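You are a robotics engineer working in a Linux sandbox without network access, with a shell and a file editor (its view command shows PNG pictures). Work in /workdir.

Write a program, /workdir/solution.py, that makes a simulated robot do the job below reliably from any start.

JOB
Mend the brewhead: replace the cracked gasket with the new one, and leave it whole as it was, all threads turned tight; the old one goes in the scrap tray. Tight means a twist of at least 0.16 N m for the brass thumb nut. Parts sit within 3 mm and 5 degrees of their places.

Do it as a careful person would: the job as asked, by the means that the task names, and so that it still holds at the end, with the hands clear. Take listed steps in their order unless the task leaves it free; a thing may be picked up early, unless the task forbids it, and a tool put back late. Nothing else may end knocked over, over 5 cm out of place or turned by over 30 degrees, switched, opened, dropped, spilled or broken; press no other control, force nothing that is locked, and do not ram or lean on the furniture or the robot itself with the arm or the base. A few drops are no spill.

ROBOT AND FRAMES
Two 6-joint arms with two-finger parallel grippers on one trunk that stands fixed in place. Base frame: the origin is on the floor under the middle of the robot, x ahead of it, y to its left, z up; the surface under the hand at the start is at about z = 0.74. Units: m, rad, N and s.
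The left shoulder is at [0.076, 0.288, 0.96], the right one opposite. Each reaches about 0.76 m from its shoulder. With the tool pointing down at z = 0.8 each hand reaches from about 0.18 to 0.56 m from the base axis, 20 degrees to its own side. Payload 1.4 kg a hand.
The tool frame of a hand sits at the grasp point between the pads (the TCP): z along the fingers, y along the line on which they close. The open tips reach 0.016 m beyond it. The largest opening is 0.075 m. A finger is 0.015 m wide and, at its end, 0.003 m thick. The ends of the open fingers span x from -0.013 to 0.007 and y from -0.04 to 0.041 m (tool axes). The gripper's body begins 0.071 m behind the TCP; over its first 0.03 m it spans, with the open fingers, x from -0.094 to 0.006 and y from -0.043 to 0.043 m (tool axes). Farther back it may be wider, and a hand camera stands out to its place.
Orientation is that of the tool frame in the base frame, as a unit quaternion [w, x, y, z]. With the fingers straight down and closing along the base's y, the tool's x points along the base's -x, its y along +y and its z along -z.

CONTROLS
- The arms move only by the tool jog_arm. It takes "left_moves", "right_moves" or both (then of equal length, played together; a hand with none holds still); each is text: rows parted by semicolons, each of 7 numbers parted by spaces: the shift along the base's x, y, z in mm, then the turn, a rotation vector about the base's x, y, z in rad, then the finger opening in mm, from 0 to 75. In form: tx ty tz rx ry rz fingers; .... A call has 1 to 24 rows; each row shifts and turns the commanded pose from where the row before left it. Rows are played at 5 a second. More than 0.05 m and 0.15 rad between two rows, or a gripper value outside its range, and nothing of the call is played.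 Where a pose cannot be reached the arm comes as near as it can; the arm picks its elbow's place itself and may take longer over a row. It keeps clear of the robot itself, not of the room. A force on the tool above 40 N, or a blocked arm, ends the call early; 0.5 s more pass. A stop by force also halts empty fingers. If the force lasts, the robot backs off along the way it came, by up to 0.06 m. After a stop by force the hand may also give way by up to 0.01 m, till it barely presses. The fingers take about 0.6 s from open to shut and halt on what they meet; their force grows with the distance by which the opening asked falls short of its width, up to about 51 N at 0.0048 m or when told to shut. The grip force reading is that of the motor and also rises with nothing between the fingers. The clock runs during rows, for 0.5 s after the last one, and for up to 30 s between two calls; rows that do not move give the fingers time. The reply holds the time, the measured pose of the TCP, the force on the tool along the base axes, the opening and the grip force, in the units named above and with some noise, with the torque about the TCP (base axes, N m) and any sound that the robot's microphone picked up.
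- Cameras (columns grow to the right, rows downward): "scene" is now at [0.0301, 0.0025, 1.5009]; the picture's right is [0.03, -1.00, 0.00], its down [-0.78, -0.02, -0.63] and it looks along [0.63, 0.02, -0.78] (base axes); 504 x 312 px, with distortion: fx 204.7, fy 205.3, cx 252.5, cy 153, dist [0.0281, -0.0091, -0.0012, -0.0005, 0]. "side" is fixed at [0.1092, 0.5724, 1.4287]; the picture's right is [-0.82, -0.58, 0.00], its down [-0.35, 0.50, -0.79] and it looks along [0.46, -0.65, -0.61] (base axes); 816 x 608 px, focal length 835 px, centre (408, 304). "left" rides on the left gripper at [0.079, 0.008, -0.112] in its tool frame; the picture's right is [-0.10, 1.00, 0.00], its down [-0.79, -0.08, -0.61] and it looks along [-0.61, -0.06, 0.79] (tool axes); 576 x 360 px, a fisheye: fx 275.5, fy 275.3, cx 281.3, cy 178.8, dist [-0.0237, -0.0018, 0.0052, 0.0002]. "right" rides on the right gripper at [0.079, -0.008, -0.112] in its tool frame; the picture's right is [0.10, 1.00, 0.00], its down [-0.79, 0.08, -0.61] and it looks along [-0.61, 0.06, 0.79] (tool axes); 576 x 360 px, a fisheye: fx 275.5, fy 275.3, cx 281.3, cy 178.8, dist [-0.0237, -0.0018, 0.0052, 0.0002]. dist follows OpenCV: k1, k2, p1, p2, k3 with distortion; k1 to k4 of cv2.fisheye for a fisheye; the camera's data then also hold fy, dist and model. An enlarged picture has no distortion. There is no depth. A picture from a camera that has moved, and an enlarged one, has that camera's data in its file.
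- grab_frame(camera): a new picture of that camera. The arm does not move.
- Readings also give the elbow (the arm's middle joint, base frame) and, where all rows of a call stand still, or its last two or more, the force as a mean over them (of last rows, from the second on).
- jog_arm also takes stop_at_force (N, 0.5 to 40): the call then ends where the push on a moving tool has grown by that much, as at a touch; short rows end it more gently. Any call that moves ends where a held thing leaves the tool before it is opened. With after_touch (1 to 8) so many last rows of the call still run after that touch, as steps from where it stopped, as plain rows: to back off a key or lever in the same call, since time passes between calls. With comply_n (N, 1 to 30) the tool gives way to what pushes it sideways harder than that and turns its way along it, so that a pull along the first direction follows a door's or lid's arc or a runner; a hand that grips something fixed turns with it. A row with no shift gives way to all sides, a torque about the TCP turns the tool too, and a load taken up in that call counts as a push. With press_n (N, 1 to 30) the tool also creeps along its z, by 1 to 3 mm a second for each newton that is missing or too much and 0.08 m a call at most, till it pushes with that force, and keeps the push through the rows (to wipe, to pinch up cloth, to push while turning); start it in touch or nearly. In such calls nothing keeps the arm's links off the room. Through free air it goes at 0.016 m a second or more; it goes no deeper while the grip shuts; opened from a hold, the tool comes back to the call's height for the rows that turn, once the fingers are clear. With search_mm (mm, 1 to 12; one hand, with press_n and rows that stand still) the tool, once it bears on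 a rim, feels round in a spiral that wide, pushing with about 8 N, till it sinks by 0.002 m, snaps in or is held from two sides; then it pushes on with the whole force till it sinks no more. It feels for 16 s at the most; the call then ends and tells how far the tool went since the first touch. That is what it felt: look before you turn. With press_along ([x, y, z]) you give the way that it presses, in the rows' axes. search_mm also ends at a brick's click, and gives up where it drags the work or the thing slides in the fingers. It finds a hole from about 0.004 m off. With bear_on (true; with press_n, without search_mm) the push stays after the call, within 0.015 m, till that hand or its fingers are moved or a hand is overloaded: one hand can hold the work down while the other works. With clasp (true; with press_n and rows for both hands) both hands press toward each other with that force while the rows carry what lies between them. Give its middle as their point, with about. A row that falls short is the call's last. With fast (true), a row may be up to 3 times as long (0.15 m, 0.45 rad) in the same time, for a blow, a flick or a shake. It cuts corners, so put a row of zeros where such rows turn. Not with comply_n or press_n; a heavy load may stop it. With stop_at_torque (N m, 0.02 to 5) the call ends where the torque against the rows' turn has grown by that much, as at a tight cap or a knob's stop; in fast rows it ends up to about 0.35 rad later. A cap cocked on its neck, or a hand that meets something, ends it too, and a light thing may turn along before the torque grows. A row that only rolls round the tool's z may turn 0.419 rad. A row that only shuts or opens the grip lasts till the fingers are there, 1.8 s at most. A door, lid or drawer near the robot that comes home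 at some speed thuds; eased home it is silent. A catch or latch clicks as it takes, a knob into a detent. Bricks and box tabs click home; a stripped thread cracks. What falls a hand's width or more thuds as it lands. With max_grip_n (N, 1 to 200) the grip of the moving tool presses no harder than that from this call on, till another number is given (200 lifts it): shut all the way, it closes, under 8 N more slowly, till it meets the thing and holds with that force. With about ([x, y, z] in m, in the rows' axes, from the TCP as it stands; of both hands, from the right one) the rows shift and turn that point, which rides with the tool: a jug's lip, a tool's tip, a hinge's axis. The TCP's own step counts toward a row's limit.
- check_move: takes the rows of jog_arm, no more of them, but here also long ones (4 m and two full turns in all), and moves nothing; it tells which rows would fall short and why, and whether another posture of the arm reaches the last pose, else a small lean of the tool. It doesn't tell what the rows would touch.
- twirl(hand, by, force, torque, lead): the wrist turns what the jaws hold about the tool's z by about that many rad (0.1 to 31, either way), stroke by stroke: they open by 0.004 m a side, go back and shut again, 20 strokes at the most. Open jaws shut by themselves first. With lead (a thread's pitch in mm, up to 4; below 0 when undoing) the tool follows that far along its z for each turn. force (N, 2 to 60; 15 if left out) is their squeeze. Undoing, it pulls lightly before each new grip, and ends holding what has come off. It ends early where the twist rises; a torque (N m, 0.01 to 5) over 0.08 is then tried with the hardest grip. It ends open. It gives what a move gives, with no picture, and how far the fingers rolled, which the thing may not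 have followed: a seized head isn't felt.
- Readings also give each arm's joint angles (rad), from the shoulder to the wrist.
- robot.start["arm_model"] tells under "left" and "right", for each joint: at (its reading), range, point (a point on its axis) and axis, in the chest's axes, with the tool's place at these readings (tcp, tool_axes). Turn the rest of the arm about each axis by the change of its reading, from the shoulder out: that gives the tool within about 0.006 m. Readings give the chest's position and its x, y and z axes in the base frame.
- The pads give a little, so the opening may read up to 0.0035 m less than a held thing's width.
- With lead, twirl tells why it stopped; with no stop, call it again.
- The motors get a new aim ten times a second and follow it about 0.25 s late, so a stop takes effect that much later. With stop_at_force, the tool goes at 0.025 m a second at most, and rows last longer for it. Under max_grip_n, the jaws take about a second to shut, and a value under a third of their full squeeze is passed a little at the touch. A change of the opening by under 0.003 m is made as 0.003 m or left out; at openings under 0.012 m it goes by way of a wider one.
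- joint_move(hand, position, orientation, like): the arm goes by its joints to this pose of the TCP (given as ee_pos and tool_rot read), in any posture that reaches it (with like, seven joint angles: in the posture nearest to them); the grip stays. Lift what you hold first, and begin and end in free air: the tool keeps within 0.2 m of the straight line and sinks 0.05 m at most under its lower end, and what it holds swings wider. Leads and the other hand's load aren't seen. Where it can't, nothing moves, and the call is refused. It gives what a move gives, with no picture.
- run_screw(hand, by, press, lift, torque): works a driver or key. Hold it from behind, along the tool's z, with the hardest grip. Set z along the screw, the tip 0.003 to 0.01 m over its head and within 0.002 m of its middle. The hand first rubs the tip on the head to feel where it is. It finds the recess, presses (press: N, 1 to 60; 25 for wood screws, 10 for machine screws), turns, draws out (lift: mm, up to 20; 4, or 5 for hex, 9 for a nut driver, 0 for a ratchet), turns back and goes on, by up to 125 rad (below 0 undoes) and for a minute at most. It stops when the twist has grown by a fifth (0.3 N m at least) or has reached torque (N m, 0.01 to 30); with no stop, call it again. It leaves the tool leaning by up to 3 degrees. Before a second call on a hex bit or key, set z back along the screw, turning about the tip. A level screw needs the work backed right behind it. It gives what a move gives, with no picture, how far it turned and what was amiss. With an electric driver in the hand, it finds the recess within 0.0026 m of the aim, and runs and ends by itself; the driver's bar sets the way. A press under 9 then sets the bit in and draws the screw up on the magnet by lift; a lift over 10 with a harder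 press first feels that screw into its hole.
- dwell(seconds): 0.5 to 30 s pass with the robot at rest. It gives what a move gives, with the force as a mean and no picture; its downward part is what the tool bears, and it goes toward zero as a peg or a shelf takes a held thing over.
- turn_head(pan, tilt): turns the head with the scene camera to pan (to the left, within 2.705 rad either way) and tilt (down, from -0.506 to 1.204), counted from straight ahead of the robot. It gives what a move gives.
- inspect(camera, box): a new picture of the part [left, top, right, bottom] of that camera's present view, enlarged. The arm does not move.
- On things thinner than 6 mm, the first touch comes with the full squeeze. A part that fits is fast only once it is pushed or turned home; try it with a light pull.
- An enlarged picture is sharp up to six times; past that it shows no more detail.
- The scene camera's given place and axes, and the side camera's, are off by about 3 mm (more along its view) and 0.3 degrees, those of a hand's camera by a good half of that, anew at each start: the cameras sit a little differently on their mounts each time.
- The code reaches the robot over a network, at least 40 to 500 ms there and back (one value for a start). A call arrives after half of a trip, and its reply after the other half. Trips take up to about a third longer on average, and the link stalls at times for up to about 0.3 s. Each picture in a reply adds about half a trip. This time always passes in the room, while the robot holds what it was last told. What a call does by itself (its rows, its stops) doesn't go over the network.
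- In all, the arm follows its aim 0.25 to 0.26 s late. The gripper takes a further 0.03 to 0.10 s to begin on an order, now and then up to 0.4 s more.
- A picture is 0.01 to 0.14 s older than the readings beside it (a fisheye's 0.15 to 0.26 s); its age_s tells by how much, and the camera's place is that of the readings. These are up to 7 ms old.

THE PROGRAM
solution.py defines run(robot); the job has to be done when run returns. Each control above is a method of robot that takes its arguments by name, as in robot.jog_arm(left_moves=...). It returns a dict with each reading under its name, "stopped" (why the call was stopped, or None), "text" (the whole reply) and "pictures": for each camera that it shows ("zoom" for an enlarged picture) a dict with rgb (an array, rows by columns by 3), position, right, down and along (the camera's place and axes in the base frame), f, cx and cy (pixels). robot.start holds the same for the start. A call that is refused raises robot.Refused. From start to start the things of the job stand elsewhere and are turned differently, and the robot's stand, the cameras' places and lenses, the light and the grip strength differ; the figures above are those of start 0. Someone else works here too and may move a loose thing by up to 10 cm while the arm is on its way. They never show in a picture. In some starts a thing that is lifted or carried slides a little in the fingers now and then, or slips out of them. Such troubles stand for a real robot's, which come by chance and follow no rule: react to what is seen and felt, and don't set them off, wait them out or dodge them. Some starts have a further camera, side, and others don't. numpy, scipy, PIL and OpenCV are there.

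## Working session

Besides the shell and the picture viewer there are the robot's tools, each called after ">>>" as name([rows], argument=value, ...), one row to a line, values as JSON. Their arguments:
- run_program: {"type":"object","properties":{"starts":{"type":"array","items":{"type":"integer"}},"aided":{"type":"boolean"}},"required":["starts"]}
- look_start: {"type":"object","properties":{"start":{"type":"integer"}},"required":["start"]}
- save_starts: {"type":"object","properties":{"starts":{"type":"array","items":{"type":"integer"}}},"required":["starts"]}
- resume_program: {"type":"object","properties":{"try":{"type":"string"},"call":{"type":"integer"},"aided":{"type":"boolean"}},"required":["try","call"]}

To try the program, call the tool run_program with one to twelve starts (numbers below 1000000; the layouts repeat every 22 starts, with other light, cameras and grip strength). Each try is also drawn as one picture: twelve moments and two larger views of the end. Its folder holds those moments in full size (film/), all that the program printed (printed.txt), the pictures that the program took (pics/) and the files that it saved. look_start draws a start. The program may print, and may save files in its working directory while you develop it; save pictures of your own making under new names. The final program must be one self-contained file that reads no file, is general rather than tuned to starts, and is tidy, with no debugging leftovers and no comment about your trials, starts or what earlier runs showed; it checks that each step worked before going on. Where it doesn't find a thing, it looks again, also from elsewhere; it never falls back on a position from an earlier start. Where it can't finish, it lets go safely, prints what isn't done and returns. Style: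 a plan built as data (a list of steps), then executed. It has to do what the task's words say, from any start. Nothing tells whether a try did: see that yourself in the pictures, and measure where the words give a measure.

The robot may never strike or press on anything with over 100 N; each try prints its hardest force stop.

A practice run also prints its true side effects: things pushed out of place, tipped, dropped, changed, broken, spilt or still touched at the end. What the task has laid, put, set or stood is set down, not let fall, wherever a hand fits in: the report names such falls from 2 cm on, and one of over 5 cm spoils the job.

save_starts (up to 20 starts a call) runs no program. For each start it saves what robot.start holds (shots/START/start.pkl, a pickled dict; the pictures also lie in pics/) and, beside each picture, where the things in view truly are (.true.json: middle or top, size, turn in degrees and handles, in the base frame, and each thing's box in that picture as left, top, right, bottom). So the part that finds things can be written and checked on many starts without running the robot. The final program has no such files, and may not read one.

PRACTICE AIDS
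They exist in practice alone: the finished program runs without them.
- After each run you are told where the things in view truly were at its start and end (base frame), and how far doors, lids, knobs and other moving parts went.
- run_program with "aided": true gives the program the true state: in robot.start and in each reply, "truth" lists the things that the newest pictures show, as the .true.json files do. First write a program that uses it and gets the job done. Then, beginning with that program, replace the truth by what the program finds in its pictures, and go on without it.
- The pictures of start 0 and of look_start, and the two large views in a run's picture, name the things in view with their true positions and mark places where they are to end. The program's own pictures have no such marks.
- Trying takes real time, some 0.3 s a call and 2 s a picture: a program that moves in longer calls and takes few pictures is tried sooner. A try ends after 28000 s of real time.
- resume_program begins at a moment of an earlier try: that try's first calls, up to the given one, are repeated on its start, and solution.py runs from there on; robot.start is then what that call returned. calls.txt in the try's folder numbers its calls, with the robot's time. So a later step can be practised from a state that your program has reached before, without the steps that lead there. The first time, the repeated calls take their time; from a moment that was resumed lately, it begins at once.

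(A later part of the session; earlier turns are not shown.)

>>> run_program(starts=[0,1,2,3,4,5,6,7,8,9,10,11], aided=true)

```text
start 0: the program ran to its end; ended at 546 s after 324 calls; force stops 0; side effects: head worn is still touched; picture: runs/010_start0/film.png
truly, at the start (base frame, m): new gasket middle [0.496, -0.061, 0.746], turned -95.0 degrees; shower screen middle [0.55, 0.13, 0.807], turned -90.0 degrees; black clamp plate middle [0.55, 0.13, 0.81], turned -90.0 degrees; brass thumb nut middle [0.55, 0.176, 0.824], turned -90.0 degrees; brass thumb nut middle [0.55, 0.084, 0.824], turned -90.0 degrees; cracked gasket middle [0.55, 0.13, 0.796], turned -90.0 degrees; scrap tray top [0.55, -0.19, 0.744], turned -90.0 degrees; scrap tray middle [0.55, -0.19, 0.752], turned -90.0 degrees
truly, at the end (base frame, m): new gasket middle [0.496, -0.061, 0.746], turned -95.0 degrees; shower screen middle [0.444, 0.267, 0.751], turned -89.0 degrees; black clamp plate middle [0.373, 0.019, 0.744], turned -90.0 degrees; brass thumb nut middle [0.404, 0.198, 0.748], turned -58.0 degrees; brass thumb nut middle [0.395, 0.129, 0.748], turned -66.0 degrees; cracked gasket middle [0.289, 0.055, 0.764], turned -97.0 degrees; scrap tray top [0.55, -0.19, 0.744], turned -90.0 degrees; scrap tray middle [0.55, -0.19, 0.752], turned -90.0 degrees; leaflet middle [0.715, 0.119, 0.873], turned -92.0 degrees
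Stopped: something lies where the cracked gasket was to go. Not done: put the cracked gasket in the scrap tray; fit the new gasket; put the shower screen back; put the clamp plate back; screw on the first thumb nut; screw on the second thumb nut; tighten the first thumb nut; tighten the second thumb nut; take the hands clear.

start 1: the program ran to its end; ended at 458 s after 234 calls; force stops 0; side effects: none; picture: runs/010_start1/film.png
truly, at the start (base frame, m): new gasket middle [0.498, -0.03, 0.746], turned -80.0 degrees; shower screen middle [0.55, 0.13, 0.807], turned -90.0 degrees; black clamp plate middle [0.55, 0.13, 0.81], turned -90.0 degrees; brass thumb nut middle [0.55, 0.176, 0.824], turned -90.0 degrees; brass thumb nut middle [0.55, 0.084, 0.824], turned -90.0 degrees; cracked gasket middle [0.55, 0.13, 0.796], turned -90.0 degrees; scrap tray top [0.55, -0.19, 0.744], turned -90.0 degrees; scrap tray middle [0.55, -0.19, 0.752], turned -90.0 degrees
truly, at the end (base frame, m): new gasket middle [0.498, -0.03, 0.746], turned -80.0 degrees; shower screen middle [0.55, 0.13, 0.807], turned -90.0 degrees; black clamp plate middle [0.55, 0.13, 0.81], turned -89.0 degrees; brass thumb nut middle [0.399, 0.197, 0.748], turned -147.0 degrees; brass thumb nut middle [0.396, 0.131, 0.748], turned -126.0 degrees; cracked gasket middle [0.55, 0.13, 0.796], turned -90.0 degrees; scrap tray top [0.55, -0.19, 0.744], turned -90.0 degrees; leaflet middle [0.767, 0.065, 0.873], turned -89.0 degrees; scrap tray middle [0.55, -0.19, 0.752], turned -90.0 degrees
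Stopped: the left arm was stopped: stopped in row 6 (left hand): the held thing left the tool; the commanded pose is now the measured one. Not done: take off the clamp plate; take off the shower screen; put the cracked gasket in the scrap tray; fit the new gasket; put the shower screen back; put the clamp plate back; screw on the first thumb nut; screw on the second thumb nut; tighten the first thumb nut; tighten the second thumb nut; take the hands clear.

start 2: the program ran to its end; ended at 664 s after 322 calls; force stops 0; side effects: head worn is still touched; picture: runs/010_start2/film.png
truly, at the start (base frame, m): new gasket middle [0.477, -0.054, 0.746], turned -84.0 degrees; shower screen middle [0.55, 0.13, 0.807], turned -90.0 degrees; black clamp plate middle [0.55, 0.13, 0.81], turned -90.0 degrees; brass thumb nut middle [0.55, 0.176, 0.824], turned -90.0 degrees; brass thumb nut middle [0.55, 0.084, 0.824], turned -90.0 degrees; cracked gasket middle [0.55, 0.13, 0.796], turned -90.0 degrees; scrap tray top [0.55, -0.19, 0.744], turned -90.0 degrees; scrap tray middle [0.55, -0.19, 0.752], turned -90.0 degrees
truly, at the end (base frame, m): new gasket middle [0.477, -0.054, 0.746], turned -84.0 degrees; shower screen middle [0.451, 0.271, 0.751], turned -90.0 degrees; black clamp plate middle [0.362, 0.022, 0.744], turned -90.0 degrees; brass thumb nut middle [0.407, 0.2, 0.748], turned -57.0 degrees; brass thumb nut middle [0.395, 0.129, 0.748], turned -86.0 degrees; cracked gasket middle [0.273, 0.047, 0.775], turned -94.0 degrees; scrap tray top [0.55, -0.19, 0.744], turned -90.0 degrees; scrap tray middle [0.55, -0.19, 0.752], turned -90.0 degrees
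Stopped: something lies where the cracked gasket was to go. Not done: put the cracked gasket in the scrap tray; fit the new gasket; put the shower screen back; put the clamp plate back; screw on the first thumb nut; screw on the second thumb nut; tighten the first thumb nut; tighten the second thumb nut; take the hands clear.

start 3: the program ran to its end; ended at 588 s after 327 calls; force stops 0; side effects: head worn is still touched; picture: runs/010_start3/film.png
truly, at the start (base frame, m): new gasket middle [0.457, -0.047, 0.746], turned -113.0 degrees; shower screen middle [0.55, 0.13, 0.807], turned -90.0 degrees; black clamp plate middle [0.55, 0.13, 0.81], turned -90.0 degrees; brass thumb nut middle [0.55, 0.176, 0.824], turned -90.0 degrees; brass thumb nut middle [0.55, 0.084, 0.824], turned -90.0 degrees; cracked gasket middle [0.55, 0.13, 0.796], turned -90.0 degrees; scrap tray top [0.55, -0.19, 0.744], turned -90.0 degrees; scrap tray middle [0.55, -0.19, 0.752], turned -90.0 degrees
truly, at the end (base frame, m): new gasket middle [0.457, -0.047, 0.746], turned -113.0 degrees; shower screen middle [0.448, 0.267, 0.751], turned -90.0 degrees; black clamp plate middle [0.34, 0.032, 0.744], turned -90.0 degrees; brass thumb nut middle [0.401, 0.198, 0.748], turned -58.0 degrees; brass thumb nut middle [0.396, 0.129, 0.748], turned -81.0 degrees; cracked gasket middle [0.266, 0.006, 0.776], turned -94.0 degrees; scrap tray top [0.55, -0.19, 0.744], turned -90.0 degrees; scrap tray middle [0.55, -0.19, 0.752], turned -90.0 degrees
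Stopped: something lies where the cracked gasket was to go. Not done: put the cracked gasket in the scrap tray; fit the new gasket; put the shower screen back; put the clamp plate back; screw on the first thumb nut; screw on the second thumb nut; tighten the first thumb nut; tighten the second thumb nut; take the hands clear.

start 4: the program ran to its end; ended at 697 s after 316 calls; force stops 0; side effects: head worn is still touched; picture: runs/010_start4/film.png
truly, at the start (base frame, m): new gasket middle [0.479, -0.057, 0.746], turned -81.0 degrees; shower screen middle [0.55, 0.13, 0.807], turned -90.0 degrees; black clamp plate middle [0.55, 0.13, 0.81], turned -90.0 degrees; brass thumb nut middle [0.55, 0.176, 0.824], turned -90.0 degrees; brass thumb nut middle [0.55, 0.084, 0.824], turned -90.0 degrees; cracked gasket middle [0.55, 0.13, 0.796], turned -90.0 degrees; scrap tray top [0.55, -0.19, 0.744], turned -90.0 degrees; scrap tray middle [0.55, -0.19, 0.752], turned -90.0 degrees; leaflet middle [0.751, 0.237, 0.873], turned -77.0 degrees
truly, at the end (base frame, m): new gasket middle [0.479, -0.057, 0.746], turned -81.0 degrees; shower screen middle [0.375, 0.275, 0.751], turned -88.0 degrees; black clamp plate middle [0.362, 0.023, 0.744], turned -90.0 degrees; brass thumb nut middle [0.408, 0.199, 0.748], turned -56.0 degrees; brass thumb nut middle [0.395, 0.13, 0.748], turned -66.0 degrees; cracked gasket middle [0.28, 0.048, 0.772], turned -94.0 degrees; scrap tray top [0.55, -0.19, 0.744], turned -90.0 degrees; scrap tray middle [0.55, -0.19, 0.752], turned -90.0 degrees
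Stopped: something lies where the cracked gasket was to go. Not done: put the cracked gasket in the scrap tray; fit the new gasket; put the shower screen back; put the clamp plate back; screw on the first thumb nut; screw on the second thumb nut; tighten the first thumb nut; tighten the second thumb nut; take the hands clear.

start 5: the program ran to its end; ended at 1307 s after 938 calls; force stops 0; side effects: none; picture: runs/010_start5/film.png
truly, at the start (base frame, m): new gasket middle [0.484, -0.087, 0.746], turned -85.0 degrees; shower screen middle [0.55, 0.13, 0.807], turned -90.0 degrees; black clamp plate middle [0.55, 0.13, 0.81], turned -90.0 degrees; brass thumb nut middle [0.55, 0.176, 0.824], turned -90.0 degrees; brass thumb nut middle [0.55, 0.084, 0.824], turned -90.0 degrees; cracked gasket middle [0.55, 0.13, 0.796], turned -90.0 degrees; scrap tray top [0.55, -0.19, 0.744], turned -90.0 degrees; scrap tray middle [0.55, -0.19, 0.752], turned -90.0 degrees
truly, at the end (base frame, m): new gasket middle [0.551, 0.13, 0.796], turned -92.0 degrees; shower screen middle [0.55, 0.131, 0.807], turned -91.0 degrees; black clamp plate middle [0.551, 0.13, 0.81], turned -90.0 degrees; brass thumb nut middle [0.55, 0.176, 0.824], turned 9.0 degrees; brass thumb nut middle [0.55, 0.084, 0.824], turned -46.0 degrees; cracked gasket middle [0.551, -0.191, 0.75], turned -98.0 degrees; scrap tray top [0.55, -0.19, 0.744], turned -90.0 degrees; scrap tray middle [0.55, -0.19, 0.752], turned -90.0 degrees
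The brewhead is mended.

start 6: the program ran to its end; ended at 717 s after 368 calls; force stops 0; side effects: head gasket is still touched; picture: runs/010_start6/film.png
truly, at the start (base frame, m): new gasket middle [0.502, -0.051, 0.746], turned -111.0 degrees; shower screen middle [0.55, 0.13, 0.807], turned -90.0 degrees; black clamp plate middle [0.55, 0.13, 0.81], turned -90.0 degrees; brass thumb nut middle [0.55, 0.176, 0.824], turned -90.0 degrees; brass thumb nut middle [0.55, 0.084, 0.824], turned -90.0 degrees; cracked gasket middle [0.55, 0.13, 0.796], turned -90.0 degrees; scrap tray top [0.55, -0.19, 0.744], turned -90.0 degrees; scrap tray middle [0.55, -0.19, 0.752], turned -90.0 degrees
truly, at the end (base frame, m): new gasket middle [0.501, -0.048, 0.758], turned -109.0 degrees; shower screen middle [0.319, 0.151, 0.751], turned -89.0 degrees; black clamp plate middle [0.387, 0.248, 0.744], turned -90.0 degrees; brass thumb nut middle [0.407, 0.06, 0.748], turned -70.0 degrees; brass thumb nut middle [0.394, 0.131, 0.748], turned -67.0 degrees; cracked gasket middle [0.555, -0.194, 0.75], turned -95.0 degrees; scrap tray top [0.55, -0.19, 0.744], turned -90.0 degrees; scrap tray middle [0.55, -0.19, 0.752], turned -90.0 degrees; leaflet middle [0.782, -0.004, 0.873], turned -76.0 degrees
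Stopped: the new gasket is held badly. Not done: fit the new gasket; put the shower screen back; put the clamp plate back; screw on the first thumb nut; screw on the second thumb nut; tighten the first thumb nut; tighten the second thumb nut; take the hands clear.

start 7: the program ran to its end; ended at 639 s after 371 calls; force stops 0; side effects: head gasket is still touched; picture: runs/010_start7/film.png
truly, at the start (base frame, m): new gasket middle [0.453, -0.023, 0.746], turned -98.0 degrees; shower screen middle [0.55, 0.13, 0.807], turned -90.0 degrees; black clamp plate middle [0.55, 0.13, 0.81], turned -90.0 degrees; brass thumb nut middle [0.55, 0.176, 0.824], turned -90.0 degrees; brass thumb nut middle [0.55, 0.084, 0.824], turned -90.0 degrees; cracked gasket middle [0.55, 0.13, 0.796], turned -90.0 degrees; scrap tray top [0.55, -0.19, 0.744], turned -90.0 degrees; scrap tray middle [0.55, -0.19, 0.752], turned -90.0 degrees
truly, at the end (base frame, m): new gasket middle [0.451, -0.024, 0.759], turned -98.0 degrees; shower screen middle [0.322, 0.098, 0.751], turned -90.0 degrees; black clamp plate middle [0.385, 0.247, 0.744], turned -90.0 degrees; brass thumb nut middle [0.403, 0.059, 0.748], turned -73.0 degrees; brass thumb nut middle [0.396, 0.131, 0.748], turned -67.0 degrees; cracked gasket middle [0.552, -0.189, 0.75], turned -120.0 degrees; scrap tray top [0.55, -0.19, 0.744], turned -90.0 degrees; scrap tray middle [0.55, -0.19, 0.752], turned -90.0 degrees; leaflet middle [0.766, 0.05, 0.873], turned -97.0 degrees
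Stopped: the new gasket is held badly. Not done: fit the new gasket; put the shower screen back; put the clamp plate back; screw on the first thumb nut; screw on the second thumb nut; tighten the first thumb nut; tighten the second thumb nut; take the hands clear.

start 8: the program ran to its end; ended at 589 s after 339 calls; force stops 0; side effects: none; picture: runs/010_start8/film.png
truly, at the start (base frame, m): new gasket middle [0.459, -0.066, 0.746], turned -76.0 degrees; shower screen middle [0.55, 0.13, 0.807], turned -90.0 degrees; black clamp plate middle [0.55, 0.13, 0.81], turned -90.0 degrees; brass thumb nut middle [0.55, 0.176, 0.824], turned -90.0 degrees; brass thumb nut middle [0.55, 0.084, 0.824], turned -90.0 degrees; cracked gasket middle [0.55, 0.13, 0.796], turned -90.0 degrees; scrap tray top [0.55, -0.19, 0.744], turned -90.0 degrees; scrap tray middle [0.55, -0.19, 0.752], turned -90.0 degrees
truly, at the end (base frame, m): new gasket middle [0.459, -0.066, 0.746], turned -76.0 degrees; shower screen middle [0.331, 0.079, 0.751], turned -89.0 degrees; black clamp plate middle [0.386, 0.247, 0.744], turned -90.0 degrees; brass thumb nut middle [0.411, 0.059, 0.748], turned -71.0 degrees; brass thumb nut middle [0.395, 0.13, 0.748], turned -65.0 degrees; cracked gasket middle [0.425, -0.004, 0.746], turned -94.0 degrees; scrap tray top [0.55, -0.19, 0.744], turned -90.0 degrees; scrap tray middle [0.55, -0.19, 0.752], turned -90.0 degrees
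Stopped: the cracked gasket has been moved. Not done: put the cracked gasket in the scrap tray; fit the new gasket; put the shower screen back; put the clamp plate back; screw on the first thumb nut; screw on the second thumb nut; tighten the first thumb nut; tighten the second thumb nut; take the hands clear.

start 9: the program ran to its end; ended at 635 s after 373 calls; force stops 0; side effects: none; picture: runs/010_start9/film.png
truly, at the start (base frame, m): new gasket middle [0.484, -0.006, 0.746], turned -54.0 degrees; shower screen middle [0.55, 0.13, 0.807], turned -90.0 degrees; black clamp plate middle [0.55, 0.13, 0.81], turned -90.0 degrees; brass thumb nut middle [0.55, 0.176, 0.824], turned -90.0 degrees; brass thumb nut middle [0.55, 0.084, 0.824], turned -90.0 degrees; cracked gasket middle [0.55, 0.13, 0.796], turned -90.0 degrees; scrap tray top [0.55, -0.19, 0.744], turned -90.0 degrees; scrap tray middle [0.55, -0.19, 0.752], turned -90.0 degrees
truly, at the end (base frame, m): new gasket middle [0.484, -0.006, 0.746], turned -54.0 degrees; shower screen middle [0.327, 0.09, 0.751], turned -90.0 degrees; black clamp plate middle [0.384, 0.249, 0.744], turned -90.0 degrees; brass thumb nut middle [0.408, 0.062, 0.748], turned -72.0 degrees; brass thumb nut middle [0.396, 0.131, 0.748], turned -86.0 degrees; cracked gasket middle [0.281, 0.023, 0.746], turned -83.0 degrees; scrap tray top [0.55, -0.19, 0.744], turned -90.0 degrees; scrap tray middle [0.55, -0.19, 0.752], turned -90.0 degrees
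Stopped: the cracked gasket is nowhere to be seen. Not done: put the cracked gasket in the scrap tray; fit the new gasket; put the shower screen back; put the clamp plate back; screw on the first thumb nut; screw on the second thumb nut; tighten the first thumb nut; tighten the second thumb nut; take the hands clear.

start 10: the program ran to its end; ended at 406 s after 192 calls; force stops 0; side effects: none; picture: runs/010_start10/film.png
truly, at the start (base frame, m): new gasket middle [0.501, -0.033, 0.746], turned -66.0 degrees; shower screen middle [0.55, 0.13, 0.807], turned -90.0 degrees; black clamp plate middle [0.55, 0.13, 0.81], turned -90.0 degrees; brass thumb nut middle [0.55, 0.176, 0.824], turned -90.0 degrees; brass thumb nut middle [0.55, 0.084, 0.824], turned -90.0 degrees; cracked gasket middle [0.55, 0.13, 0.796], turned -90.0 degrees; scrap tray top [0.55, -0.19, 0.744], turned -90.0 degrees; scrap tray middle [0.55, -0.19, 0.752], turned -90.0 degrees
truly, at the end (base frame, m): new gasket middle [0.501, -0.033, 0.746], turned -66.0 degrees; shower screen middle [0.55, 0.13, 0.807], turned -90.0 degrees; black clamp plate middle [0.551, 0.13, 0.81], turned -90.0 degrees; brass thumb nut middle [0.55, 0.176, 0.83], turned -68.0 degrees; brass thumb nut middle [0.395, 0.129, 0.748], turned -65.0 degrees; cracked gasket middle [0.55, 0.13, 0.796], turned -90.0 degrees; scrap tray top [0.55, -0.19, 0.744], turned -90.0 degrees; leaflet middle [0.802, 0.047, 0.873], turned -82.0 degrees; scrap tray middle [0.55, -0.19, 0.752], turned -90.0 degrees
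Stopped: the fingers have lost the second thumb nut. Not done: undo the second thumb nut; lay the second thumb nut aside; take off the clamp plate; take off the shower screen; put the cracked gasket in the scrap tray; fit the new gasket; put the shower screen back; put the clamp plate back; screw on the first thumb nut; screw on the second thumb nut; tighten the first thumb nut; tighten the second thumb nut; take the hands clear.

start 11: the program ran to its end; ended at 560 s after 340 calls; force stops 0; side effects: head worn is still touched; picture: runs/010_start11/film.png
truly, at the start (base frame, m): new gasket middle [0.461, -0.012, 0.746], turned -54.0 degrees; shower screen middle [0.55, 0.13, 0.807], turned -90.0 degrees; black clamp plate middle [0.55, 0.13, 0.81], turned -90.0 degrees; brass thumb nut middle [0.55, 0.176, 0.824], turned -90.0 degrees; brass thumb nut middle [0.55, 0.084, 0.824], turned -90.0 degrees; cracked gasket middle [0.55, 0.13, 0.796], turned -90.0 degrees; scrap tray top [0.55, -0.19, 0.744], turned -90.0 degrees; scrap tray middle [0.55, -0.19, 0.752], turned -90.0 degrees
truly, at the end (base frame, m): new gasket middle [0.461, -0.012, 0.746], turned -54.0 degrees; shower screen middle [0.447, 0.269, 0.751], turned -90.0 degrees; black clamp plate middle [0.331, 0.039, 0.744], turned -90.0 degrees; brass thumb nut middle [0.401, 0.199, 0.748], turned -59.0 degrees; brass thumb nut middle [0.396, 0.128, 0.748], turned -51.0 degrees; cracked gasket middle [0.273, 0.011, 0.768], turned -94.0 degrees; scrap tray top [0.55, -0.19, 0.744], turned -90.0 degrees; scrap tray middle [0.55, -0.19, 0.752], turned -90.0 degrees
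Stopped: something lies where the cracked gasket was to go. Not done: put the cracked gasket in the scrap tray; fit the new gasket; put the shower screen back; put the clamp plate back; screw on the first thumb nut; screw on the second thumb nut; tighten the first thumb nut; tighten the second thumb nut; take the hands clear.
```

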